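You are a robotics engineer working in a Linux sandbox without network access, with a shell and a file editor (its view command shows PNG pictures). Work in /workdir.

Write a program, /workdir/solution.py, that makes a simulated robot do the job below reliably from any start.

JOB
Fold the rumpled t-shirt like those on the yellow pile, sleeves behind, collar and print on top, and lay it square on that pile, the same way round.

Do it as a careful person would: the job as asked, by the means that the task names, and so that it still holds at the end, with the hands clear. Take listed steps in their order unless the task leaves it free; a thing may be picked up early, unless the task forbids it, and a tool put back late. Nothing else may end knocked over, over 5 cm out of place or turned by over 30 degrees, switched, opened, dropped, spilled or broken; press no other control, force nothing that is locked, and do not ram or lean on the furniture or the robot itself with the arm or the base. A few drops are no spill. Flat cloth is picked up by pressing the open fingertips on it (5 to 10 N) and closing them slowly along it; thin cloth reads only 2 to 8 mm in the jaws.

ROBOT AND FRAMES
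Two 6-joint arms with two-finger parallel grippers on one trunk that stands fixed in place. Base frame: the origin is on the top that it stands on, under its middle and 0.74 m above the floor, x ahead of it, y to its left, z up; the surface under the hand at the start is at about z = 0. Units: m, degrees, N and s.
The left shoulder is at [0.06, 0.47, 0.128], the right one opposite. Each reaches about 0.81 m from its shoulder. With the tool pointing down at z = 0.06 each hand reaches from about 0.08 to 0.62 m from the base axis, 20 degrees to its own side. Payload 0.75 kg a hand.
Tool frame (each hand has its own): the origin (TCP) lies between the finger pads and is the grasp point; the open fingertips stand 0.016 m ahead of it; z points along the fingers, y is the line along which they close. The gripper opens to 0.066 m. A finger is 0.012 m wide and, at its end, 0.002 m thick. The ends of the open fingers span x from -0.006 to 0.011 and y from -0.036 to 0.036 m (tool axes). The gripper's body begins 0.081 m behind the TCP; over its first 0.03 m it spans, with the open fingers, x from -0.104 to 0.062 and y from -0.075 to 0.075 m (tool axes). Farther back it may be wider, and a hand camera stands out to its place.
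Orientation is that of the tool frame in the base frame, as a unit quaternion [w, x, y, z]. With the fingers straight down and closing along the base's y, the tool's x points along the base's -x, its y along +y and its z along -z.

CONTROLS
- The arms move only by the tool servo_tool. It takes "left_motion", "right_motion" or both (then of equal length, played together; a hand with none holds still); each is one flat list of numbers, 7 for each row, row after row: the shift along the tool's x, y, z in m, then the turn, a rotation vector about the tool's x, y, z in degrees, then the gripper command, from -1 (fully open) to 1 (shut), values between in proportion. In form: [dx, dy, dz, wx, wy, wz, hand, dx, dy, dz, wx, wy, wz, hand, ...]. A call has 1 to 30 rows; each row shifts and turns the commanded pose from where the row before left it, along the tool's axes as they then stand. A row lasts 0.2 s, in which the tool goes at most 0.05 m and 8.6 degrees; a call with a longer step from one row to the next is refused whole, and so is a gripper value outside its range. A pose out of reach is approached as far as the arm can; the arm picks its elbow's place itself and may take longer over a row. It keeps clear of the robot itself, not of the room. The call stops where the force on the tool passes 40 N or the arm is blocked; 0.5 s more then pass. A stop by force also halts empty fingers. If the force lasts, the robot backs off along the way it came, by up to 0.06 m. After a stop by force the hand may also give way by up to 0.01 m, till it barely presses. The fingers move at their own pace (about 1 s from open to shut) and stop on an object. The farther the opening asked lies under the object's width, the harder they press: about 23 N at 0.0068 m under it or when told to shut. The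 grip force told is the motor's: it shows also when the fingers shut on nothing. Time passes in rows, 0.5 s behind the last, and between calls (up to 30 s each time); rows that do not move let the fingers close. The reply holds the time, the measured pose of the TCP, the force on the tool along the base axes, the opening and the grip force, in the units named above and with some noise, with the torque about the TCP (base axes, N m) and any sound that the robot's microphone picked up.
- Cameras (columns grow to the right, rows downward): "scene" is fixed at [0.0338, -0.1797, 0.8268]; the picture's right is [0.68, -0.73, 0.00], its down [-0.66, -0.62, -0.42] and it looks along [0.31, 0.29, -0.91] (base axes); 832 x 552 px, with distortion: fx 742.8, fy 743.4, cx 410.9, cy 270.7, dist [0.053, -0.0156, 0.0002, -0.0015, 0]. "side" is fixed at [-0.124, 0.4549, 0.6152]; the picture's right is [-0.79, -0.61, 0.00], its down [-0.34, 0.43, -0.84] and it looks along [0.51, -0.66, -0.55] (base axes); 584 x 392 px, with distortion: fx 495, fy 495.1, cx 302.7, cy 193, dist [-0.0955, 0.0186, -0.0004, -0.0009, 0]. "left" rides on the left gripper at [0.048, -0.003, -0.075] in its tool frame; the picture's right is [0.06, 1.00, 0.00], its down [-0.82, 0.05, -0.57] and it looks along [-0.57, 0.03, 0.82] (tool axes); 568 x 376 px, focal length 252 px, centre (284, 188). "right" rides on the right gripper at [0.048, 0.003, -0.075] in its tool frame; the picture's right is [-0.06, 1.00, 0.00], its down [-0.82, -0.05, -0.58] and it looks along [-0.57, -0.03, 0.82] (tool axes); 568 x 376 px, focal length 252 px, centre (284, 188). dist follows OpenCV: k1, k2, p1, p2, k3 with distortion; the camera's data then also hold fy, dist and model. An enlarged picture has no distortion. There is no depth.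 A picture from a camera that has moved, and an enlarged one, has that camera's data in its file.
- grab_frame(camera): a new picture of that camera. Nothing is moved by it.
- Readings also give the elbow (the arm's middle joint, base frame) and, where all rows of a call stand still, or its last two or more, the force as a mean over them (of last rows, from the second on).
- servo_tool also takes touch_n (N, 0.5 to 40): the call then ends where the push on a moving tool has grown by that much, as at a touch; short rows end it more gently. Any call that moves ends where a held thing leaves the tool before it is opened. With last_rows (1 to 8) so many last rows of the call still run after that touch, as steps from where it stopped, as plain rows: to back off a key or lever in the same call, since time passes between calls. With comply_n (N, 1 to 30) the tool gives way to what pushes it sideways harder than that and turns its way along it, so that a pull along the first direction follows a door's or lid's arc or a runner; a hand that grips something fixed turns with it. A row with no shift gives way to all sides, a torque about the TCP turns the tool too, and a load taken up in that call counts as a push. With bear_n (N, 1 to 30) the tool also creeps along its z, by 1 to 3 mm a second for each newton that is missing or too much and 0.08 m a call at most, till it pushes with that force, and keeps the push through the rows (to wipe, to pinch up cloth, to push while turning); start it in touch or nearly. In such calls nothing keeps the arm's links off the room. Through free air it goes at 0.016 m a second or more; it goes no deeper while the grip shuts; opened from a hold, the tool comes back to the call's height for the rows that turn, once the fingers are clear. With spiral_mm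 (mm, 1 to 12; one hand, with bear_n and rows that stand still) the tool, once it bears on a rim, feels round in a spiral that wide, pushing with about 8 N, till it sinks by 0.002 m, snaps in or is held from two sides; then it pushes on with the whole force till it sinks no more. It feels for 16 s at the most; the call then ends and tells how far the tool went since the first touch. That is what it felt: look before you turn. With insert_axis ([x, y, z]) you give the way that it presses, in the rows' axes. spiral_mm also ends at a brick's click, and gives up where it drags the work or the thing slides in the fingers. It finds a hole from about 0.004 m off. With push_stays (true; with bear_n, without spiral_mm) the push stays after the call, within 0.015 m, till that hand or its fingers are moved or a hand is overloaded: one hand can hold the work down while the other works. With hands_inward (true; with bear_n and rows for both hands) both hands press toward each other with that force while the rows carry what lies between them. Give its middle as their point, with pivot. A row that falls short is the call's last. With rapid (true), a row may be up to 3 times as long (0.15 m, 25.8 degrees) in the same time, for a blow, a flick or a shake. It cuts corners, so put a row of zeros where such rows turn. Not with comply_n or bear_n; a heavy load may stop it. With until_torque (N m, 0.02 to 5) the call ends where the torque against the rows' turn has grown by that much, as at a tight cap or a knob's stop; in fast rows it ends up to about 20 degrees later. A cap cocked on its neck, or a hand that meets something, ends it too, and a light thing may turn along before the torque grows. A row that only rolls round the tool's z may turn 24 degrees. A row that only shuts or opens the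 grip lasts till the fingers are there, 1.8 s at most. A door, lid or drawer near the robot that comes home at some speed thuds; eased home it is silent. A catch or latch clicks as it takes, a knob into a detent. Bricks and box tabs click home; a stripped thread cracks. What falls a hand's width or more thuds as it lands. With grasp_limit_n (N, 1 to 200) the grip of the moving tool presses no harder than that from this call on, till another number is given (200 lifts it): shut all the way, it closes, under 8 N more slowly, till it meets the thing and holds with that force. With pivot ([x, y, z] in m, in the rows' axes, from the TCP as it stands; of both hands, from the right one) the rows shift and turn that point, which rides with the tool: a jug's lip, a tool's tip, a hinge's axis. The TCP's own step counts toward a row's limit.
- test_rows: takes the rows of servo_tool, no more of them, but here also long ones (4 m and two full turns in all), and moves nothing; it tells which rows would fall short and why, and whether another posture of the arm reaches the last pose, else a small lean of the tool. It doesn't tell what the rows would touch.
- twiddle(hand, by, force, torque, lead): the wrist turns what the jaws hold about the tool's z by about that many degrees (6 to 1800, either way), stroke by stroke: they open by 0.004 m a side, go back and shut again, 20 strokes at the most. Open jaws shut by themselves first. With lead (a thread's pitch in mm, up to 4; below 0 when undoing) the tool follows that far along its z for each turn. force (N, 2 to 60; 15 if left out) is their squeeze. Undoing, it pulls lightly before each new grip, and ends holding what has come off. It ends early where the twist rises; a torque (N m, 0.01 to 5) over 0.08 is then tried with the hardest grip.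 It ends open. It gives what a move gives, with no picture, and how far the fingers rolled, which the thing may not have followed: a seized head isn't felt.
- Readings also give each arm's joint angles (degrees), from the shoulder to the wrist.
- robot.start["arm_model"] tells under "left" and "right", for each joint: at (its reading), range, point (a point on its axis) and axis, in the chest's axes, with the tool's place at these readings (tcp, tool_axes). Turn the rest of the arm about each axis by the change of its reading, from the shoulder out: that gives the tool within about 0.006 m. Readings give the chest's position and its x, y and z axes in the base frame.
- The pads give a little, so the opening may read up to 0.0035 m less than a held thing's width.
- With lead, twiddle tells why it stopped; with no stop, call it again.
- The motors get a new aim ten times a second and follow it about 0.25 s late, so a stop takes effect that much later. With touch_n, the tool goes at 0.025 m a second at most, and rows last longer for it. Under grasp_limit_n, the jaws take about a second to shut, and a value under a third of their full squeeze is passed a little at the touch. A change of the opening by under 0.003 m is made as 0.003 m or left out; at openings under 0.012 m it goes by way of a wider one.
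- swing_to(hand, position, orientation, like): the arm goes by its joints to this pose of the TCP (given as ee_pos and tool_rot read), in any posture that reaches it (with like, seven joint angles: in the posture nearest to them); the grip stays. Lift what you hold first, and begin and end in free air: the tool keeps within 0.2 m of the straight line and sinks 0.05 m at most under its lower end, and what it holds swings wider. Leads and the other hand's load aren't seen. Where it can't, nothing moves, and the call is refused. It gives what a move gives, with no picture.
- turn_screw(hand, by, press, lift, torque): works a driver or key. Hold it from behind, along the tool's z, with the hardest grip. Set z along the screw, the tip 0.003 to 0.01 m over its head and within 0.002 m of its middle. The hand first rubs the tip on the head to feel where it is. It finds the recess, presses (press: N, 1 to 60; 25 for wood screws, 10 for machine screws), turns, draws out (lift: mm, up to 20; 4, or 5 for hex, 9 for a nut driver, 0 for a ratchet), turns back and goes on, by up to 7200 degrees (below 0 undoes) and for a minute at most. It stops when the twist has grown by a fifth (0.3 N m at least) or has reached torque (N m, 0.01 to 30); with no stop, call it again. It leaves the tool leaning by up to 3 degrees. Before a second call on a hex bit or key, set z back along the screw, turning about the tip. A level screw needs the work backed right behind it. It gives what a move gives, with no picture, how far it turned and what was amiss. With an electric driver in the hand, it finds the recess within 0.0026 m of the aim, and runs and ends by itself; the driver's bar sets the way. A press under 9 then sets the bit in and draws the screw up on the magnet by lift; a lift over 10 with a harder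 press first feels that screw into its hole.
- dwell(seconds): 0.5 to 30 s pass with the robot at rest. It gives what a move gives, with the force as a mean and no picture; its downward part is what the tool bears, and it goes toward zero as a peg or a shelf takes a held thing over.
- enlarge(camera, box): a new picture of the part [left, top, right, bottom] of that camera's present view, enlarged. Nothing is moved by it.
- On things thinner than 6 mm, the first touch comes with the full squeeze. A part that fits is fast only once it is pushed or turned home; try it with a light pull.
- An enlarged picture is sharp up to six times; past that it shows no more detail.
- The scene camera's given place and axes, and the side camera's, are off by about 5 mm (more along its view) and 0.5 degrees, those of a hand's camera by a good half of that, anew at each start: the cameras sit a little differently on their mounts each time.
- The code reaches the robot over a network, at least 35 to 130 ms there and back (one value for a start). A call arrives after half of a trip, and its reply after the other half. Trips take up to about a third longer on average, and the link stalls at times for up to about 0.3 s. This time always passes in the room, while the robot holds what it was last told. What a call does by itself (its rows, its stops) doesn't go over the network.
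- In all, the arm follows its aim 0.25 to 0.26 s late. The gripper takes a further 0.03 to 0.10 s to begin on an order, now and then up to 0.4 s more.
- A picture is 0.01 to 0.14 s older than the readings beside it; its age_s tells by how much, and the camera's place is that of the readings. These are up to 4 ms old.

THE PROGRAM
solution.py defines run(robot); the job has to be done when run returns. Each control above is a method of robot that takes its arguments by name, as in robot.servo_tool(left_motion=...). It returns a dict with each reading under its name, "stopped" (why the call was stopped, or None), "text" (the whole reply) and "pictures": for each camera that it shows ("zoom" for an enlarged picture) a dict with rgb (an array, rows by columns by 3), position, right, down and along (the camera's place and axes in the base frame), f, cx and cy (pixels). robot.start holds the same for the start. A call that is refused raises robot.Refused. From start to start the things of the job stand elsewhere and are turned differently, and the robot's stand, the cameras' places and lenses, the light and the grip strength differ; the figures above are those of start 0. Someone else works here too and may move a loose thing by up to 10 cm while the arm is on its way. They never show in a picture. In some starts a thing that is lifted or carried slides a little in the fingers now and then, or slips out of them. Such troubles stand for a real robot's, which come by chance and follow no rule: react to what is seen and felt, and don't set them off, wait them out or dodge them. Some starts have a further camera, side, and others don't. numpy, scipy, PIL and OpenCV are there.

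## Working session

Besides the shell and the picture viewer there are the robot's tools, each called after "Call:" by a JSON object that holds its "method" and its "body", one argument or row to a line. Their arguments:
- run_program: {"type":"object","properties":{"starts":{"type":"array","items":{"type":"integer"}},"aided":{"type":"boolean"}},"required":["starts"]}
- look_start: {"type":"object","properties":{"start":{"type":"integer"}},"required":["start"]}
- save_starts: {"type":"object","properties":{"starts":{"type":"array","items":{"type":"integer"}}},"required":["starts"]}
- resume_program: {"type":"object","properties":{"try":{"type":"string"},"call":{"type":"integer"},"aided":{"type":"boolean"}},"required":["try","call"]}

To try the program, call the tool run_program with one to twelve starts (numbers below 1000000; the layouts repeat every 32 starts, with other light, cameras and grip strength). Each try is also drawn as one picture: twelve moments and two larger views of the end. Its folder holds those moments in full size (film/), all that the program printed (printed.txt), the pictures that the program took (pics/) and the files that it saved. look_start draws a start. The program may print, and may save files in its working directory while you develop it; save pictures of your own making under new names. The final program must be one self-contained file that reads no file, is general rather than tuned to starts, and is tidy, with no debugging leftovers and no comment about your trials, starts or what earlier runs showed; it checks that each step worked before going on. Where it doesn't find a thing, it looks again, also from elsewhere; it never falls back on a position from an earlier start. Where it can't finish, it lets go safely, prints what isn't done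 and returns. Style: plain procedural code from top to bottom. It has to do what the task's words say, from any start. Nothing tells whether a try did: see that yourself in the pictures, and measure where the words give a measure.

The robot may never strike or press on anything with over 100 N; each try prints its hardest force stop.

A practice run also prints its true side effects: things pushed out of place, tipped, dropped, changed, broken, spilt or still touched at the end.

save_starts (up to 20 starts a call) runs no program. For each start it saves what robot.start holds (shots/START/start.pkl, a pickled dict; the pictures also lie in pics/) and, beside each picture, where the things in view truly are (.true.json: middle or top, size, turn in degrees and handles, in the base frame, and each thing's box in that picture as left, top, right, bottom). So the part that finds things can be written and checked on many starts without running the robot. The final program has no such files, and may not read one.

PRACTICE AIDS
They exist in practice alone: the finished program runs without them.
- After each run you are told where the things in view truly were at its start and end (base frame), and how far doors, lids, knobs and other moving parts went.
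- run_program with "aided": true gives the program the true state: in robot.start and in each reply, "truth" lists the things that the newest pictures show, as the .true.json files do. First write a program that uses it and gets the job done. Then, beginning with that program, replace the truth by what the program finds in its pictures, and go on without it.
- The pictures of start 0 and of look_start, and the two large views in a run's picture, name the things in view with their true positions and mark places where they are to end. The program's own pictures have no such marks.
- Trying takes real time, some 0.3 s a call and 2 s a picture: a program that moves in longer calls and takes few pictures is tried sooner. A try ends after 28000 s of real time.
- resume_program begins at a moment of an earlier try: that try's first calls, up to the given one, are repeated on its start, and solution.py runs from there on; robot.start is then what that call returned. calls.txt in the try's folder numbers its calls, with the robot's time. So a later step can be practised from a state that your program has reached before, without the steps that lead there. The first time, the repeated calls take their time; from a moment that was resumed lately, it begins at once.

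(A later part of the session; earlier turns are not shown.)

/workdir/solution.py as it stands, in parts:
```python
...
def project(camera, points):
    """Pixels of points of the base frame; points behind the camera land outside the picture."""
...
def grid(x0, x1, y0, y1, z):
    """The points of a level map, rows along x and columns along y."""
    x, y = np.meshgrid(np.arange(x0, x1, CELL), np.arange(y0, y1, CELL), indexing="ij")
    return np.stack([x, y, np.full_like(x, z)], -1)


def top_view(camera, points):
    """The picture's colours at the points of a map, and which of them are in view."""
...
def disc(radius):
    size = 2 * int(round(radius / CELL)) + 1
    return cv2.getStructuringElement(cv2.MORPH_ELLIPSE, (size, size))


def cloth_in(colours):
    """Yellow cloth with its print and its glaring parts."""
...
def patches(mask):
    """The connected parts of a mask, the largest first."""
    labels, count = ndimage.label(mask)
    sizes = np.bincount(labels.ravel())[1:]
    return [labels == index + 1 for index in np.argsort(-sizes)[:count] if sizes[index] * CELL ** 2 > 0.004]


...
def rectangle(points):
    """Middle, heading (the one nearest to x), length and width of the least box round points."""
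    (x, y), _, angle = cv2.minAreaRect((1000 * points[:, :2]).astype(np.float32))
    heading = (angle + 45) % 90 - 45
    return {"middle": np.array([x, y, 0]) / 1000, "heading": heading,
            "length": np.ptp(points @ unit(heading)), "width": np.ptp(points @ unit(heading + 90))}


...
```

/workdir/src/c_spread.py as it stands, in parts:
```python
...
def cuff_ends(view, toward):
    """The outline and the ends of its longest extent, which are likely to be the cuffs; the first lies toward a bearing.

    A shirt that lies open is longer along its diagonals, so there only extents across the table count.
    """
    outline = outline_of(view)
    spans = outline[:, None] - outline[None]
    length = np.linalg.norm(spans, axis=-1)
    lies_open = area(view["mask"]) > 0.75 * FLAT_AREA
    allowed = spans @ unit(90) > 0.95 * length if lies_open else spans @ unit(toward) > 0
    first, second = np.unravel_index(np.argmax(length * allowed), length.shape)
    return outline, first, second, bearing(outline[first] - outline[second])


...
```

```bash
cd /workdir && sed -i 's/"""The outline and the ends of its longest extent, which are likely to be the cuffs; the first lies toward a bearing./"""The outline and the ends of its longest extent, which are likely the cuffs; the first lies toward a bearing./' src/c_spread.py && ./mk.sh final && awk 'length>120' solution.py; cp src/c_spread.py src_v13/; cp solution.py sol_v13.py; python3 -c "
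for s in (323,327,330,333,334,338,341,345,347,350): print(s,s%32)"
```

```text
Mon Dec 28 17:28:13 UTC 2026
323 3
327 7
330 10
333 13
334 14
338 18
341 21
345 25
347 27
350 30
```

Call:
{"method": "run_program", "body": {
  "starts": [329,330,331,332,333,334,335,336,337,338,339,340]
}}

```text
start 329: the program ran to its end; ended at 245 s after 154 calls; force stops 0; side effects: none; picture: runs/091_start329/film.png
truly, at the start (base frame, m): yellow t-shirt middle [0.292, 0.055, 0.023], its own corners (two of the hem, then the upper outer ends) [[0.383, 0.062, 0.002], [0.322, 0.13, 0.015], [0.25, 0.151, 0.011], [0.312, -0.05, 0.001]], the middle of its top edge [0.191, 0.104, 0.015], 24% lying open; folded yellow t-shirt middle [0.303, -0.365, 0.051], turned -90.0 degrees; folded white t-shirt middle [0.323, 0.457, 0.071], turned -91.0 degrees; folded white t-shirt middle [0.323, 0.454, 0.05], turned -90.0 degrees; folded yellow t-shirt middle [0.303, -0.371, 0.03], turned -89.0 degrees; folded white t-shirt middle [0.322, 0.449, 0.03], turned -89.0 degrees; folded yellow t-shirt middle [0.308, -0.365, 0.01], turned -91.0 degrees; folded white t-shirt middle [0.327, 0.456, 0.01], turned -91.0 degrees
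truly, at the end (base frame, m): yellow t-shirt middle [0.282, -0.358, 0.077], its own corners (two of the hem, then the upper outer ends) [[0.357, -0.319, 0.068], [0.346, -0.405, 0.07], [0.329, -0.366, 0.08], [0.306, -0.341, 0.071]], the middle of its top edge [0.383, -0.365, 0.063], 26% lying open; folded white t-shirt middle [0.323, 0.457, 0.071], turned -91.0 degrees; folded yellow t-shirt middle [0.302, -0.364, 0.051], turned -90.0 degrees; folded white t-shirt middle [0.323, 0.454, 0.05], turned -90.0 degrees; folded yellow t-shirt middle [0.302, -0.371, 0.03], turned -89.0 degrees; folded white t-shirt middle [0.322, 0.449, 0.03], turned -89.0 degrees; folded yellow t-shirt middle [0.308, -0.365, 0.01], turned -91.0 degrees; folded white t-shirt middle [0.327, 0.456, 0.01], turned -91.0 degrees; caddy cross wall middle [0.455, -0.763, 0.037], turned 0.0 degrees; marker plate middle [0.335, -0.79, 0.008], turned -90.0 degrees
The folded shirt lies on the yellow pile.

start 330: the program ran to its end; ended at 349 s after 192 calls; force stops 0; side effects: none; picture: runs/091_start330/film.png
truly, at the start (base frame, m): yellow t-shirt middle [0.257, 0.069, 0.023], its own corners (two of the hem, then the upper outer ends) [[0.346, 0.086, 0.002], [0.278, 0.147, 0.015], [0.204, 0.159, 0.011], [0.288, -0.034, 0.001]], the middle of its top edge [0.151, 0.107, 0.015], 24% lying open; folded yellow t-shirt middle [0.303, -0.365, 0.051], turned -90.0 degrees; folded yellow t-shirt middle [0.303, -0.371, 0.03], turned -89.0 degrees; folded yellow t-shirt middle [0.308, -0.366, 0.01], turned -91.0 degrees; folded white t-shirt middle [0.323, 0.457, 0.071], turned -91.0 degrees; folded white t-shirt middle [0.324, 0.454, 0.05], turned -90.0 degrees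; folded white t-shirt middle [0.322, 0.449, 0.03], turned -89.0 degrees; folded white t-shirt middle [0.328, 0.455, 0.01], turned -91.0 degrees
truly, at the end (base frame, m): yellow t-shirt middle [0.265, -0.352, 0.075], its own corners (two of the hem, then the upper outer ends) [[0.316, -0.344, 0.068], [0.274, -0.423, 0.066], [0.337, -0.364, 0.066], [0.335, -0.353, 0.068]], the middle of its top edge [0.387, -0.345, 0.063], 32% lying open; folded white t-shirt middle [0.323, 0.457, 0.071], turned -91.0 degrees; folded white t-shirt middle [0.324, 0.454, 0.05], turned -90.0 degrees; folded yellow t-shirt middle [0.302, -0.365, 0.051], turned -89.0 degrees; folded white t-shirt middle [0.322, 0.449, 0.03], turned -89.0 degrees; folded white t-shirt middle [0.328, 0.455, 0.01], turned -91.0 degrees; folded yellow t-shirt middle [0.308, -0.366, 0.01], turned -91.0 degrees; caddy cross wall middle [0.455, -0.763, 0.037], turned 0.0 degrees; marker plate middle [0.335, -0.79, 0.008], turned -90.0 degrees
The shirt does not lie square on the pile: the shirt reaches about 4 cm beyond the pile's edge.

start 331: the program ran to its end; ended at 281 s after 176 calls; force stops 0; side effects: none; picture: runs/091_start331/film.png
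truly, at the start (base frame, m): yellow t-shirt middle [0.293, 0.101, 0.023], its own corners (two of the hem, then the upper outer ends) [[0.382, 0.086, 0.002], [0.339, 0.167, 0.015], [0.274, 0.203, 0.011], [0.288, -0.007, 0.001]], the middle of its top edge [0.205, 0.172, 0.015], 24% lying open; folded white t-shirt middle [0.323, 0.507, 0.071], turned -91.0 degrees; folded white t-shirt middle [0.323, 0.504, 0.05], turned -90.0 degrees; folded yellow t-shirt middle [0.303, -0.315, 0.051], turned -90.0 degrees; folded white t-shirt middle [0.322, 0.499, 0.03], turned -89.0 degrees; folded yellow t-shirt middle [0.303, -0.321, 0.03], turned -89.0 degrees; folded white t-shirt middle [0.327, 0.506, 0.01], turned -91.0 degrees; folded yellow t-shirt middle [0.308, -0.315, 0.01], turned -91.0 degrees
truly, at the end (base frame, m): yellow t-shirt middle [0.289, -0.326, 0.077], its own corners (two of the hem, then the upper outer ends) [[0.352, -0.3, 0.072], [0.304, -0.415, 0.06], [0.356, -0.342, 0.063], [0.323, -0.325, 0.079]], the middle of its top edge [0.406, -0.312, 0.06], 31% lying open; folded white t-shirt middle [0.323, 0.507, 0.071], turned -91.0 degrees; folded white t-shirt middle [0.323, 0.504, 0.05], turned -90.0 degrees; folded yellow t-shirt middle [0.303, -0.315, 0.051], turned -90.0 degrees; folded white t-shirt middle [0.322, 0.499, 0.03], turned -89.0 degrees; folded yellow t-shirt middle [0.303, -0.321, 0.03], turned -89.0 degrees; folded white t-shirt middle [0.327, 0.506, 0.01], turned -91.0 degrees; folded yellow t-shirt middle [0.308, -0.315, 0.01], turned -91.0 degrees; caddy cross wall middle [0.455, -0.713, 0.037], turned 0.0 degrees; marker plate middle [0.335, -0.74, 0.008], turned -90.0 degrees; caddy cross wall middle [0.455, -0.751,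 0.037], turned 0.0 degrees
The folded shirt lies on the yellow pile.

start 332: the program ran to its end; ended at 283 s after 172 calls; force stops 0; side effects: none; picture: runs/091_start332/film.png
truly, at the start (base frame, m): yellow t-shirt middle [0.236, 0.052, 0.023], its own corners (two of the hem, then the upper outer ends) [[0.325, 0.034, 0.002], [0.285, 0.116, 0.015], [0.22, 0.155, 0.011], [0.227, -0.055, 0.001]], the middle of its top edge [0.151, 0.126, 0.015], 24% lying open; folded white t-shirt middle [0.323, 0.457, 0.071], turned -91.0 degrees; folded white t-shirt middle [0.324, 0.454, 0.05], turned -90.0 degrees; folded yellow t-shirt middle [0.303, -0.365, 0.051], turned -90.0 degrees; folded white t-shirt middle [0.322, 0.449, 0.03], turned -89.0 degrees; folded yellow t-shirt middle [0.303, -0.371, 0.03], turned -89.0 degrees; folded white t-shirt middle [0.328, 0.455, 0.01], turned -91.0 degrees; folded yellow t-shirt middle [0.308, -0.366, 0.01], turned -91.0 degrees
truly, at the end (base frame, m): yellow t-shirt middle [0.295, -0.354, 0.077], its own corners (two of the hem, then the upper outer ends) [[0.335, -0.297, 0.073], [0.324, -0.402, 0.065], [0.342, -0.334, 0.062], [0.348, -0.306, 0.066]], the middle of its top edge [0.419, -0.356, 0.046], 29% lying open; folded white t-shirt middle [0.323, 0.457, 0.071], turned -91.0 degrees; folded yellow t-shirt middle [0.302, -0.365, 0.051], turned -90.0 degrees; folded white t-shirt middle [0.324, 0.454, 0.05], turned -90.0 degrees; folded yellow t-shirt middle [0.303, -0.371, 0.03], turned -89.0 degrees; folded white t-shirt middle [0.322, 0.449, 0.03], turned -89.0 degrees; folded yellow t-shirt middle [0.308, -0.366, 0.01], turned -91.0 degrees; folded white t-shirt middle [0.328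, 0.455, 0.01], turned -91.0 degrees; caddy cross wall middle [0.455, -0.763, 0.037], turned 0.0 degrees; marker plate middle [0.335, -0.79, 0.008], turned -90.0 degrees
The folded shirt lies on the yellow pile.

start 333: the program ran to its end; ended at 564 s after 432 calls; force stops 0; side effects: none; picture: runs/091_start333/film.png
truly, at the start (base frame, m): yellow t-shirt middle [0.321, 0.117, 0.023], its own corners (two of the hem, then the upper outer ends) [[0.394, 0.171, 0.002], [0.306, 0.197, 0.015], [0.234, 0.175, 0.011], [0.394, 0.039, 0.001]], the middle of its top edge [0.209, 0.105, 0.015], 24% lying open; folded white t-shirt middle [0.323, 0.507, 0.071], turned -91.0 degrees; folded white t-shirt middle [0.324, 0.504, 0.05], turned -90.0 degrees; folded white t-shirt middle [0.322, 0.499, 0.03], turned -89.0 degrees; folded white t-shirt middle [0.328, 0.505, 0.01], turned -91.0 degrees; folded yellow t-shirt middle [0.303, -0.315, 0.051], turned -90.0 degrees; folded yellow t-shirt middle [0.303, -0.321, 0.03], turned -89.0 degrees; folded yellow t-shirt middle [0.308, -0.316, 0.01], turned -91.0 degrees
truly, at the end (base frame, m): yellow t-shirt middle [0.283, -0.324, 0.076], its own corners (two of the hem, then the upper outer ends) [[0.336, -0.258, 0.065], [0.329, -0.402, 0.081], [0.333, -0.335, 0.068], [0.33, -0.297, 0.065]], the middle of its top edge [0.397, -0.306, 0.063], 30% lying open; folded white t-shirt middle [0.323, 0.507, 0.071], turned -91.0 degrees; folded white t-shirt middle [0.324, 0.504, 0.05], turned -90.0 degrees; folded yellow t-shirt middle [0.303, -0.315, 0.051], turned -90.0 degrees; folded white t-shirt middle [0.322, 0.499, 0.03], turned -89.0 degrees; folded yellow t-shirt middle [0.303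, -0.321, 0.03], turned -89.0 degrees; folded white t-shirt middle [0.328, 0.505, 0.01], turned -91.0 degrees; folded yellow t-shirt middle [0.308, -0.316, 0.01], turned -91.0 degrees; caddy cross wall middle [0.455, -0.713, 0.037], turned 0.0 degrees; marker plate middle [0.335, -0.74, 0.008], turned -90.0 degrees; caddy cross wall middle [0.455, -0.751, 0.037], turned 0.0 degrees; cross wall holder middle [0.455, -0.77, 0.008], turned -90.0 degrees
Spreading the shirt again: a move ended early (stopped in row 8 (right hand): the held thing left the tool; the commanded pose is now the measured one).
Spreading the shirt again: the shirt lies face up.
Spreading the shirt again: the cuffs could not be pinched.
The folded shirt lies on the yellow pile.

start 334: the program ran to its end; ended at 265 s after 157 calls; force stops 0; side effects: none; picture: runs/091_start334/film.png
truly, at the start (base frame, m): yellow t-shirt middle [0.321, 0.13, 0.023], its own corners (two of the hem, then the upper outer ends) [[0.411, 0.133, 0.002], [0.353, 0.204, 0.015], [0.282, 0.227, 0.011], [0.336, 0.024, 0.001]], the middle of its top edge [0.221, 0.183, 0.015], 24% lying open; folded yellow t-shirt middle [0.303, -0.315, 0.051], turned -90.0 degrees; folded yellow t-shirt middle [0.303, -0.321, 0.03], turned -89.0 degrees; folded yellow t-shirt middle [0.308, -0.315, 0.01], turned -91.0 degrees; folded white t-shirt middle [0.323, 0.507, 0.071], turned -91.0 degrees; folded white t-shirt middle [0.323, 0.504, 0.05], turned -90.0 degrees; folded white t-shirt middle [0.322, 0.499, 0.03], turned -89.0 degrees; folded white t-shirt middle [0.327, 0.506, 0.01], turned -91.0 degrees
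truly, at the end (base frame, m): yellow t-shirt middle [0.284, -0.318, 0.078], its own corners (two of the hem, then the upper outer ends) [[0.329, -0.283, 0.068], [0.342, -0.341, 0.065], [0.33, -0.296, 0.067], [0.31, -0.3, 0.069]], the middle of its top edge [0.399, -0.337, 0.063], 27% lying open; folded white t-shirt middle [0.323, 0.507, 0.071], turned -91.0 degrees; folded white t-shirt middle [0.323, 0.504, 0.05], turned -90.0 degrees; folded yellow t-shirt middle [0.303, -0.315, 0.051], turned -90.0 degrees; folded white t-shirt middle [0.322, 0.499, 0.03], turned -89.0 degrees; folded yellow t-shirt middle [0.303, -0.321, 0.03], turned -89.0 degrees; folded white t-shirt middle [0.327, 0.506, 0.01], turned -91.0 degrees; folded yellow t-shirt middle [0.308, -0.315, 0.01], turned -91.0 degrees; caddy cross wall middle [0.455, -0.713, 0.037], turned 0.0 degrees; marker plate middle [0.335, -0.74, 0.008], turned -90.0 degrees; caddy cross wall middle [0.455, -0.751, 0.037], turned 0.0 degrees; cross wall holder middle [0.455, -0.77, 0.008], turned -90.0 degrees
The folded shirt lies on the yellow pile.

start 335: the program ran to its end; ended at 275 s after 160 calls; force stops 0; side effects: none; picture: runs/091_start335/film.png
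truly, at the start (base frame, m): yellow t-shirt middle [0.271, 0.097, 0.023], its own corners (two of the hem, then the upper outer ends) [[0.356, 0.129, 0.002], [0.279, 0.178, 0.015], [0.204, 0.177, 0.011], [0.32, 0.002, 0.001]], the middle of its top edge [0.16, 0.116, 0.015], 24% lying open; folded white t-shirt middle [0.323, 0.507, 0.071], turned -91.0 degrees; folded yellow t-shirt middle [0.303, -0.315, 0.051], turned -90.0 degrees; folded white t-shirt middle [0.323, 0.504, 0.05], turned -90.0 degrees; folded white t-shirt middle [0.322, 0.499, 0.03], turned -89.0 degrees; folded yellow t-shirt middle [0.303, -0.321, 0.03], turned -89.0 degrees; folded yellow t-shirt middle [0.308, -0.315, 0.01], turned -91.0 degrees; folded white t-shirt middle [0.327, 0.506, 0.01], turned -91.0 degrees
truly, at the end (base frame, m): yellow t-shirt middle [0.278, -0.32, 0.077], its own corners (two of the hem, then the upper outer ends) [[0.357, -0.284, 0.069], [0.332, -0.363, 0.068], [0.312, -0.289, 0.088], [0.299, -0.347, 0.069]], the middle of its top edge [0.38, -0.307, 0.062], 27% lying open; folded white t-shirt middle [0.323, 0.507, 0.071], turned -91.0 degrees; folded white t-shirt middle [0.323, 0.504, 0.05], turned -90.0 degrees; folded yellow t-shirt middle [0.303, -0.315, 0.051], turned -90.0 degrees; folded white t-shirt middle [0.322, 0.499, 0.03], turned -89.0 degrees; folded yellow t-shirt middle [0.303, -0.321, 0.03], turned -89.0 degrees; folded white t-shirt middle [0.327, 0.506, 0.01], turned -91.0 degrees; folded yellow t-shirt middle [0.308, -0.315, 0.01], turned -91.0 degrees; caddy cross wall middle [0.455, -0.713, 0.037], turned 0.0 degrees; marker plate middle [0.335, -0.74, 0.008], turned -90.0 degrees; caddy cross wall middle [0.455, -0.751, 0.037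], turned 0.0 degrees; cross wall holder middle [0.455, -0.77, 0.008], turned -90.0 degrees
The folded shirt lies on the yellow pile.

start 336: the program ran to its end; ended at 268 s after 157 calls; force stops 0; side effects: none; picture: runs/091_start336/film.png
truly, at the start (base frame, m): yellow t-shirt middle [0.287, 0.095, 0.023], its own corners (two of the hem, then the upper outer ends) [[0.376, 0.076, 0.002], [0.336, 0.159, 0.015], [0.273, 0.198, 0.011], [0.277, -0.012, 0.001]], the middle of its top edge [0.203, 0.17, 0.015], 24% lying open; folded white t-shirt middle [0.323, 0.507, 0.071], turned -91.0 degrees; folded white t-shirt middle [0.323, 0.504, 0.05], turned -90.0 degrees; folded white t-shirt middle [0.322, 0.499, 0.03], turned -89.0 degrees; folded white t-shirt middle [0.327, 0.506, 0.01], turned -91.0 degrees; folded yellow t-shirt middle [0.303, -0.315, 0.051], turned -90.0 degrees; folded yellow t-shirt middle [0.303, -0.321, 0.03], turned -89.0 degrees; folded yellow t-shirt middle [0.308, -0.315, 0.01], turned -91.0 degrees
truly, at the end (base frame, m): yellow t-shirt middle [0.284, -0.321, 0.076], its own corners (two of the hem, then the upper outer ends) [[0.324, -0.29, 0.066], [0.334, -0.358, 0.066], [0.348, -0.319, 0.071], [0.323, -0.302, 0.073]], the middle of its top edge [0.404, -0.308, 0.063], 32% lying open; folded white t-shirt middle [0.323, 0.507, 0.071], turned -91.0 degrees; folded white t-shirt middle [0.323, 0.504, 0.05], turned -90.0 degrees; folded yellow t-shirt middle [0.303, -0.315, 0.051], turned -90.0 degrees; folded white t-shirt middle [0.322, 0.499, 0.03], turned -89.0 degrees; folded yellow t-shirt middle [0.303, -0.321, 0.03], turned -89.0 degrees; folded white t-shirt middle [0.327, 0.506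, 0.01], turned -91.0 degrees; folded yellow t-shirt middle [0.308, -0.315, 0.01], turned -91.0 degrees; caddy cross wall middle [0.455, -0.713, 0.037], turned 0.0 degrees; marker plate middle [0.335, -0.74, 0.008], turned -90.0 degrees; caddy cross wall middle [0.455, -0.751, 0.037], turned 0.0 degrees; pink memo block middle [0.245, -0.78, 0.039], turned -90.0 degrees; cross wall holder middle [0.455, -0.77, 0.008], turned -90.0 degrees
The folded shirt lies on the yellow pile.

start 337: the program ran to its end; ended at 610 s after 359 calls; force stops 0; side effects: none; picture: runs/091_start337/film.png
truly, at the start (base frame, m): yellow t-shirt middle [0.322, 0.108, 0.023], its own corners (two of the hem, then the upper outer ends) [[0.397, 0.16, 0.002], [0.31, 0.188, 0.015], [0.238, 0.169, 0.011], [0.392, 0.027, 0.001]], the middle of its top edge [0.21, 0.1, 0.015], 24% lying open; folded white t-shirt middle [0.323, 0.507, 0.071], turned -91.0 degrees; folded white t-shirt middle [0.324, 0.504, 0.05], turned -90.0 degrees; folded white t-shirt middle [0.322, 0.499, 0.03], turned -89.0 degrees; folded white t-shirt middle [0.328, 0.505, 0.01], turned -91.0 degrees; folded yellow t-shirt middle [0.303, -0.315, 0.051], turned -90.0 degrees; folded yellow t-shirt middle [0.303, -0.321, 0.03], turned -89.0 degrees; folded yellow t-shirt middle [0.308, -0.316, 0.01], turned -91.0 degrees
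truly, at the end (base frame, m): yellow t-shirt middle [0.289, -0.323, 0.074], its own corners (two of the hem, then the upper outer ends) [[0.362, -0.306, 0.079], [0.319, -0.36, 0.073], [0.333, -0.361, 0.066], [0.332, -0.342, 0.069]], the middle of its top edge [0.403, -0.319, 0.062], 32% lying open; folded white t-shirt middle [0.323, 0.507, 0.071], turned -91.0 degrees; folded white t-shirt middle [0.324, 0.504, 0.05], turned -90.0 degrees; folded yellow t-shirt middle [0.303, -0.315, 0.051], turned -90.0 degrees; folded white t-shirt middle [0.322, 0.499, 0.03], turned -89.0 degrees; folded yellow t-shirt middle [0.303, -0.321, 0.03], turned -89.0 degrees; folded white t-shirt middle [0.328, 0.505, 0.01], turned -91.0 degrees; folded yellow t-shirt middle [0.308, -0.316, 0.01], turned -91.0 degrees; caddy cross wall middle [0.455, -0.713, 0.037], turned 0.0 degrees; marker plate middle [0.335, -0.74, 0.008], turned -90.0 degrees; caddy cross wall middle [0.455, -0.751, 0.037], turned 0.0 degrees; cross wall holder middle [0.455, -0.77, 0.008], turned -90.0 degrees
Spreading the shirt again: the shirt does not lie flat.
Spreading the shirt again: the shirt does not lie flat.
Spreading the shirt again: the shirt lies face up.
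Spreading the shirt again: the shirt does not lie flat.
The folded shirt lies on the yellow pile.

start 338: the program ran to its end; ended at 329 s after 198 calls; force stops 0; side effects: none; picture: runs/091_start338/film.png
truly, at the start (base frame, m): yellow t-shirt middle [0.348, 0.03, 0.023], its own corners (two of the hem, then the upper outer ends) [[0.439, 0.027, 0.002], [0.386, 0.101, 0.015], [0.316, 0.129, 0.011], [0.357, -0.077, 0.001]], the middle of its top edge [0.252, 0.089, 0.015], 24% lying open; folded white t-shirt middle [0.323, 0.507, 0.071], turned -91.0 degrees; folded white t-shirt middle [0.324, 0.504, 0.05], turned -90.0 degrees; folded yellow t-shirt middle [0.303, -0.315, 0.051], turned -90.0 degrees; folded white t-shirt middle [0.322, 0.499, 0.03], turned -89.0 degrees; folded yellow t-shirt middle [0.303, -0.321, 0.03], turned -89.0 degrees; folded white t-shirt middle [0.328, 0.505, 0.01], turned -91.0 degrees; folded yellow t-shirt middle [0.308, -0.316, 0.01], turned -91.0 degrees
truly, at the end (base frame, m): yellow t-shirt middle [0.289, -0.323, 0.076], its own corners (two of the hem, then the upper outer ends) [[0.37, -0.277, 0.073], [0.366, -0.367, 0.069], [0.326, -0.298, 0.075], [0.315, -0.353, 0.076]], the middle of its top edge [0.385, -0.306, 0.063], 26% lying open; folded white t-shirt middle [0.323, 0.507, 0.071], turned -91.0 degrees; folded white t-shirt middle [0.324, 0.504, 0.05], turned -90.0 degrees; folded yellow t-shirt middle [0.303, -0.315, 0.051], turned -90.0 degrees; folded white t-shirt middle [0.322, 0.499, 0.03], turned -89.0 degrees; folded yellow t-shirt middle [0.303, -0.321, 0.03], turned -89.0 degrees; folded white t-shirt middle [0.328, 0.505, 0.01], turned -91.0 degrees; folded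 yellow t-shirt middle [0.308, -0.316, 0.01], turned -91.0 degrees; caddy cross wall middle [0.455, -0.713, 0.037], turned 0.0 degrees; marker plate middle [0.335, -0.74, 0.008], turned -90.0 degrees; caddy cross wall middle [0.455, -0.751, 0.037], turned 0.0 degrees; pink memo block middle [0.245, -0.78, 0.039], turned -90.0 degrees; cross wall holder middle [0.455, -0.77, 0.008], turned -90.0 degrees
The folded shirt lies on the yellow pile.

start 339: the program ran to its end; ended at 251 s after 154 calls; force stops 0; side effects: none; picture: runs/091_start339/film.png
truly, at the start (base frame, m): yellow t-shirt middle [0.227, 0.099, 0.023], its own corners (two of the hem, then the upper outer ends) [[0.303, 0.15, 0.002], [0.216, 0.179, 0.015], [0.143, 0.161, 0.011], [0.297, 0.017, 0.001]], the middle of its top edge [0.115, 0.091, 0.015], 23% lying open; folded yellow t-shirt middle [0.253, -0.315, 0.051], turned -90.0 degrees; folded yellow t-shirt middle [0.253, -0.321, 0.03], turned -89.0 degrees; folded yellow t-shirt middle [0.258, -0.316, 0.01], turned -91.0 degrees; caddy cross wall middle [0.405, -0.713, 0.037], turned 0.0 degrees; folded white t-shirt middle [0.273, 0.507, 0.071], turned -91.0 degrees; caddy cross wall middle [0.405, -0.751, 0.037], turned 0.0 degrees; folded white t-shirt middle [0.274, 0.504, 0.05], turned -90.0 degrees; folded white t-shirt middle [0.272, 0.499, 0.03], turned -89.0 degrees; marker plate middle [0.285, -0.74, 0.008], turned -90.0 degrees; cross wall holder middle [0.405, -0.77, 0.008], turned -90.0 degrees; folded white t-shirt middle [0.278, 0.505, 0.01], turned -91.0 degrees
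truly, at the end (base frame, m): yellow t-shirt middle [0.252, -0.32, 0.077], its own corners (two of the hem, then the upper outer ends) [[0.302, -0.302, 0.068], [0.293, -0.39, 0.064], [0.291, -0.33, 0.063], [0.284, -0.301, 0.068]], the middle of its top edge [0.359, -0.324, 0.052], 28% lying open; folded white t-shirt middle [0.273, 0.507, 0.071], turned -91.0 degrees; folded white t-shirt middle [0.274, 0.504, 0.05], turned -90.0 degrees; folded yellow t-shirt middle [0.253, -0.315, 0.051], turned -90.0 degrees; folded white t-shirt middle [0.272, 0.499, 0.03], turned -89.0 degrees; folded yellow t-shirt middle [0.253, -0.321, 0.03], turned -89.0 degrees; folded white t-shirt middle [0.278, 0.505, 0.01], turned -91.0 degrees; folded yellow t-shirt middle [0.258, -0.316, 0.01], turned -91.0 degrees; caddy cross wall middle [0.405, -0.713, 0.037], turned 0.0 degrees; caddy cross wall middle [0.405, -0.751, 0.037], turned 0.0 degrees; marker plate middle [0.285, -0.74, 0.008], turned -90.0 degrees; cross wall holder middle [0.405, -0.77, 0.008], turned -90.0 degrees
The folded shirt lies on the yellow pile.

start 340: the program ran to its end; ended at 277 s after 162 calls; force stops 0; side effects: none; picture: runs/091_start340/film.png
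truly, at the start (base frame, m): yellow t-shirt middle [0.362, 0.127, 0.023], its own corners (two of the hem, then the upper outer ends) [[0.448, 0.158, 0.002], [0.371, 0.208, 0.015], [0.296, 0.207, 0.011], [0.41, 0.031, 0.001]], the middle of its top edge [0.252, 0.147, 0.015], 24% lying open; folded yellow t-shirt middle [0.303, -0.315, 0.051], turned -90.0 degrees; folded yellow t-shirt middle [0.303, -0.321, 0.03], turned -89.0 degrees; folded yellow t-shirt middle [0.308, -0.315, 0.01], turned -91.0 degrees; folded white t-shirt middle [0.323, 0.507, 0.071], turned -91.0 degrees; folded white t-shirt middle [0.323, 0.504, 0.05], turned -90.0 degrees; folded white t-shirt middle [0.322, 0.499, 0.03], turned -89.0 degrees; folded white t-shirt middle [0.327, 0.506, 0.01], turned -91.0 degrees
truly, at the end (base frame, m): yellow t-shirt middle [0.284, -0.322, 0.078], its own corners (two of the hem, then the upper outer ends) [[0.341, -0.304, 0.066], [0.332, -0.358, 0.083], [0.318, -0.359, 0.08], [0.297, -0.309, 0.071]], the middle of its top edge [0.396, -0.327, 0.063], 27% lying open; folded white t-shirt middle [0.323, 0.507, 0.071], turned -91.0 degrees; folded white t-shirt middle [0.323, 0.504, 0.05], turned -90.0 degrees; folded yellow t-shirt middle [0.303, -0.315, 0.051], turned -90.0 degrees; folded white t-shirt middle [0.322, 0.499, 0.03], turned -89.0 degrees; folded yellow t-shirt middle [0.303, -0.321, 0.03], turned -89.0 degrees; folded white t-shirt middle [0.327, 0.506, 0.01], turned -91.0 degrees; folded yellow t-shirt middle [0.308, -0.315, 0.01], turned -91.0 degrees; caddy cross wall middle [0.455, -0.713, 0.037], turned 0.0 degrees; marker plate middle [0.335, -0.74, 0.008], turned -90.0 degrees; caddy cross wall middle [0.455, -0.751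, 0.037], turned 0.0 degrees; pink memo block middle [0.245, -0.78, 0.039], turned -90.0 degrees; cross wall holder middle [0.455, -0.77, 0.008], turned -90.0 degrees
The folded shirt lies on the yellow pile.
```

```bash
cd /workdir; ls runs/091_start329/pics | tail -12; cat > endv.py <<'E'
import sys,glob,json,cv2,numpy as np
sys.path.insert(0,'/workdir')
from solution import project
r=sys.argv[1]; starts=sys.argv[2:]
tiles=[]
for d in sorted(glob.glob(f'runs/{r}_start*')):
    if starts and d.split('start')[1] not in starts: continue
    fs=sorted(glob.glob(d+'/pics/*_right.png'))
    f=fs[-1]; c=json.load(open(f[:-4]+'.json')); im=cv2.imread(f)
    p=np.array(c['position']); a=np.array(c['along']); m=p+a*(0.07-p[2])/a[2]
    # centre on the yellow
    x,y=np.meshgrid(np.arange(0.16,-0.16,-0.0008),np.arange(0.16,-0.16,-0.0008),indexing='ij')
    mid=np.array([p[0]+0.0,p[1]]) 
    def warp(mid):
        pts=np.stack([x+mid[0],y+mid[1],np.full_like(x,0.075)],-1); px=project(c,pts)
        return cv2.remap(im,px[...,0],px[...,1],cv2.INTER_CUBIC),pts
    mid=m[:2]
    for _ in range(3):
        w,pts=warp(mid); b,g,rr=[w[...,k].astype(float) for k in range(3)]
        k=(g-b>0.25*g)&(rr>0.92*g)&(g>0.68*rr)&(g>25)
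        if k.any(): mid=pts[k].mean(0)[:2]
    cv2.putText(w,d.split('start')[1],(5,20),0,0.7,(255,255,255),2)
    tiles.append(w)
while len(tiles)%4: tiles.append(tiles[0]*0)
cv2.imwrite('v/a.png',np.vstack([np.hstack(tiles[i:i+4]) for i in range(0,len(tiles),4)]))
E
python3 endv.py 091
```

```text
133_left.json
133_left.png
137_scene.json
137_scene.png
139_left.json
139_left.png
140_right.json
140_right.png
161_scene.json
161_scene.png
179_right.json
179_right.png
```

View /workdir/v/a.png

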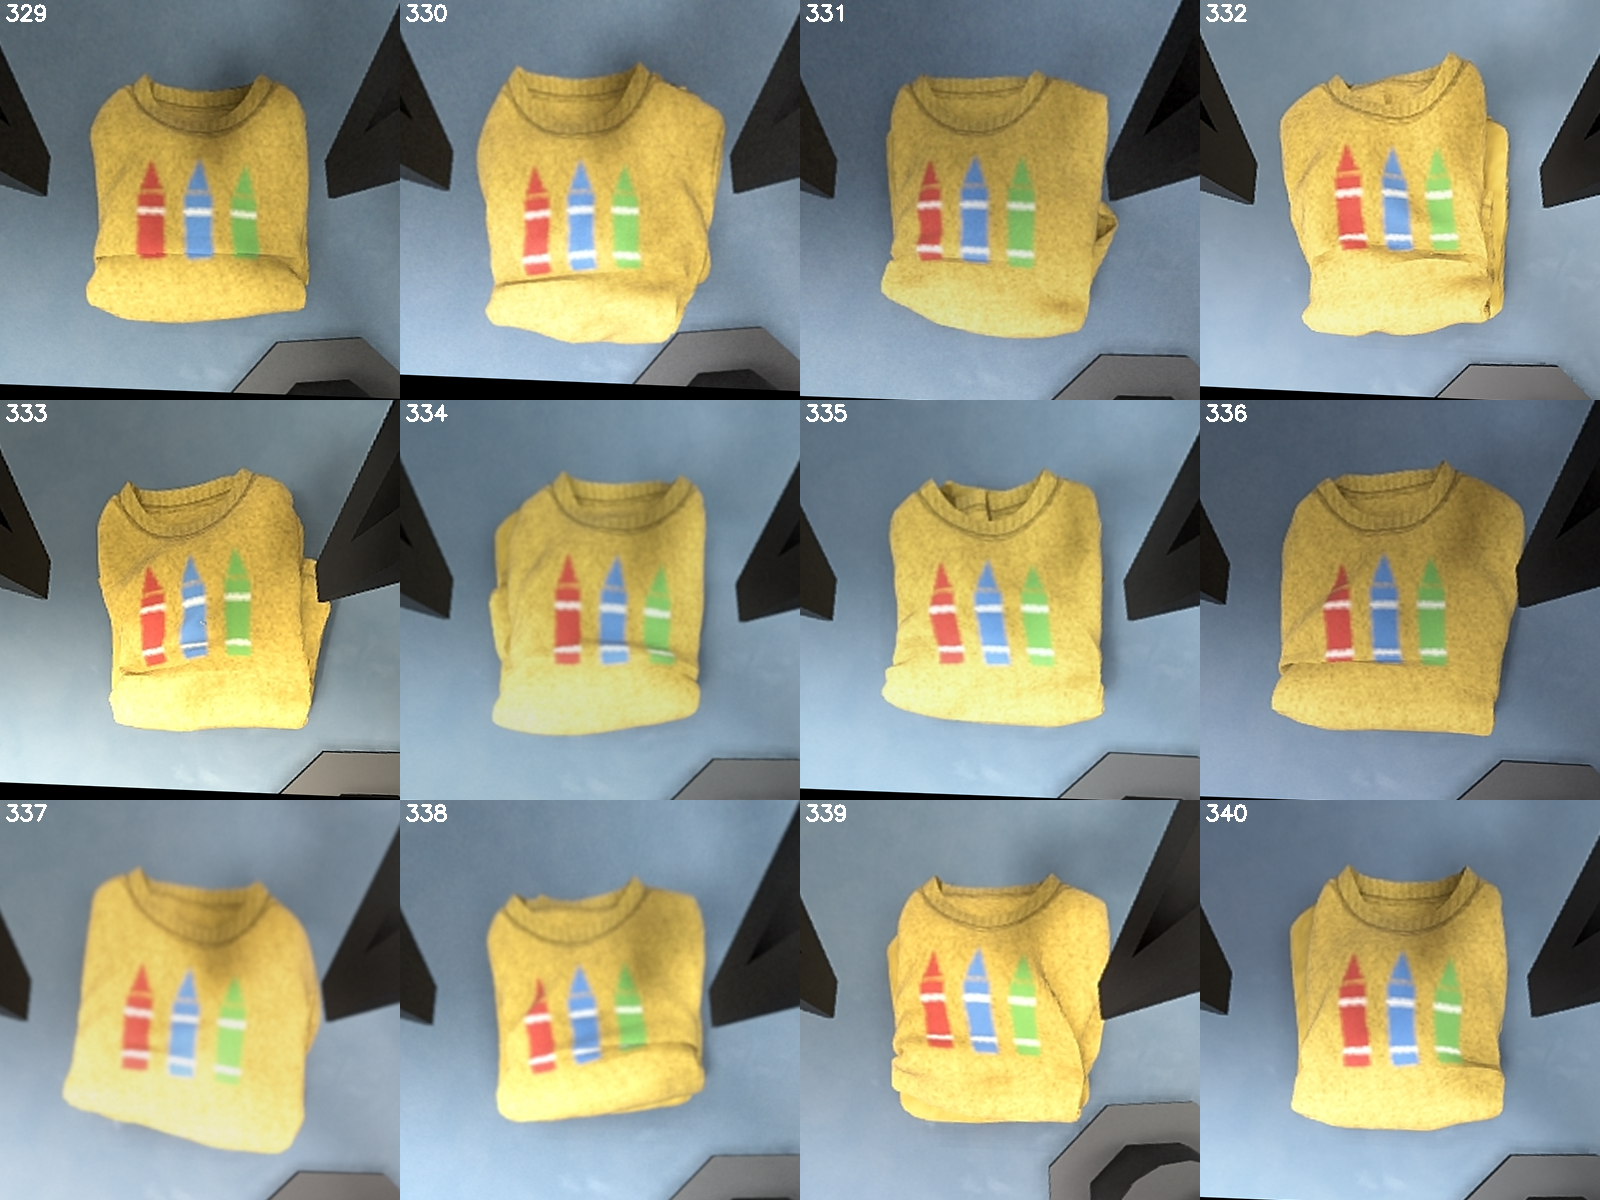

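```bash
cd /workdir && cat > meas.py <<'E'
import sys,glob,json,cv2,numpy as np
sys.path.insert(0,'/workdir')
from solution import *
r=sys.argv[1]; tiles=[]
def load(f):
    c=json.load(open(f[:-4]+'.json')); c['rgb']=cv2.imread(f)[...,::-1].copy(); return c
def mask(c,z,mid):
    pts=grid(mid[0]-.17,mid[0]+.17,mid[1]-.17,mid[1]+.17,z); col,ins=top_view(c,pts)
    m=cloth_in(col)&ins&(col[...,1]>60); m=cv2.morphologyEx(m.astype(np.uint8),cv2.MORPH_OPEN,disc(0.004))>0
    return pts,col,patches(m)[0]
for d in sorted(glob.glob(f'runs/{r}_start*')):
    fs=sorted(glob.glob(d+'/pics/*_right.png')); last=load(fs[-1])
    same=[c for c in map(load,fs[:-1]) if np.linalg.norm(np.array(c['position'])-last['position'])<0.012]
    if not same: print(d,'no ref'); continue
    ref=same[-1]; p=np.array(last['position']); mid=p[:2]+[0.02,0]
    pts,_,m0=mask(ref,0.052,mid); mid=pts[m0].mean(0)[:2]; pts,c0,m0=mask(ref,0.052,mid); _,c1,m1=mask(last,0.072,mid)
    a,b=pts[m0][:,:2]-mid,pts[m1][:,:2]-mid
    e=lambda q:np.array([q[:,0].max(),-q[:,0].min(),q[:,1].max(),-q[:,1].min()])
    out=ndimage.distance_transform_edt(~m0)[m1].max()*2
    print(d[-3:],'pile',(1000*e(a)).round(),'beyond far/near/left/right',(1000*(e(b)-e(a))).round(),'size diff',(1000*(np.ptp(b,axis=0)-np.ptp(a,axis=0))).round(),'max out',round(out),'turn',round(rectangle(b@np.eye(2,3))['heading']-rectangle(a@np.eye(2,3))['heading']))
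    im=c1.copy(); im[m0^ndimage.binary_erosion(m0)]=(255,0,255)
    im=cv2.resize(np.ascontiguousarray(im.astype(np.uint8)[::-1,::-1,::-1]),(400,400)); cv2.putText(im,d[-3:],(5,20),0,0.7,(255,255,255),2); tiles.append(im)
while len(tiles)%4: tiles.append(tiles[0]*0)
cv2.imwrite('v/a.png',np.vstack([np.hstack(tiles[i:i+4]) for i in range(0,len(tiles),4)]))
E
python3 meas.py 091; python3 - <<'E'
import cv2,glob,numpy as np
im=cv2.imread('/workdir/runs/091_start329/film.png'); print(im.shape)
E
```

```text
329 pile [96. 94. 90. 86.] beyond far/near/left/right [-4. 12.  6. -6.] size diff [8. 0.] max out 21 turn -1
330 pile [96. 94. 90. 86.] beyond far/near/left/right [-2. 34. 14.  6.] size diff [32. 20.] max out 38 turn -2
331 pile [94. 92. 86. 84.] beyond far/near/left/right [ 8. 16. -4. 20.] size diff [24. 16.] max out 22 turn -1
332 pile [96. 94. 88. 86.] beyond far/near/left/right [28.  6. 12. -6.] size diff [34.  6.] max out 28 turn 8
333 pile [96. 90. 86. 82.] beyond far/near/left/right [ 8. 16.  2. 18.] size diff [24. 20.] max out 20 turn 6
334 pile [96. 92. 86. 86.] beyond far/near/left/right [ 4. 14.  2. -2.] size diff [18.  0.] max out 15 turn -1
335 pile [96. 92. 86. 86.] beyond far/near/left/right [ 0. 16.  4. -2.] size diff [16.  2.] max out 18 turn 0
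336 pile [98. 94. 86. 88.] beyond far/near/left/right [10. 14. 10. 16.] size diff [24. 26.] max out 19 turn -1
337 pile [98. 94. 86. 88.] beyond far/near/left/right [14. 18. 10. 16.] size diff [32. 26.] max out 22 turn -5
338 pile [94. 90. 86. 84.] beyond far/near/left/right [ 2.  6. -2.  4.] size diff [8. 2.] max out 8 turn 4
339 pile [96. 92. 88. 82.] beyond far/near/left/right [12. -2. -4. 12.] size diff [10.  8.] max out 17 turn -2
340 pile [98. 94. 88. 86.] beyond far/near/left/right [ 6. 12. -4.  2.] size diff [18. -2.] max out 13 turn 0
(1000, 1280, 3)
```

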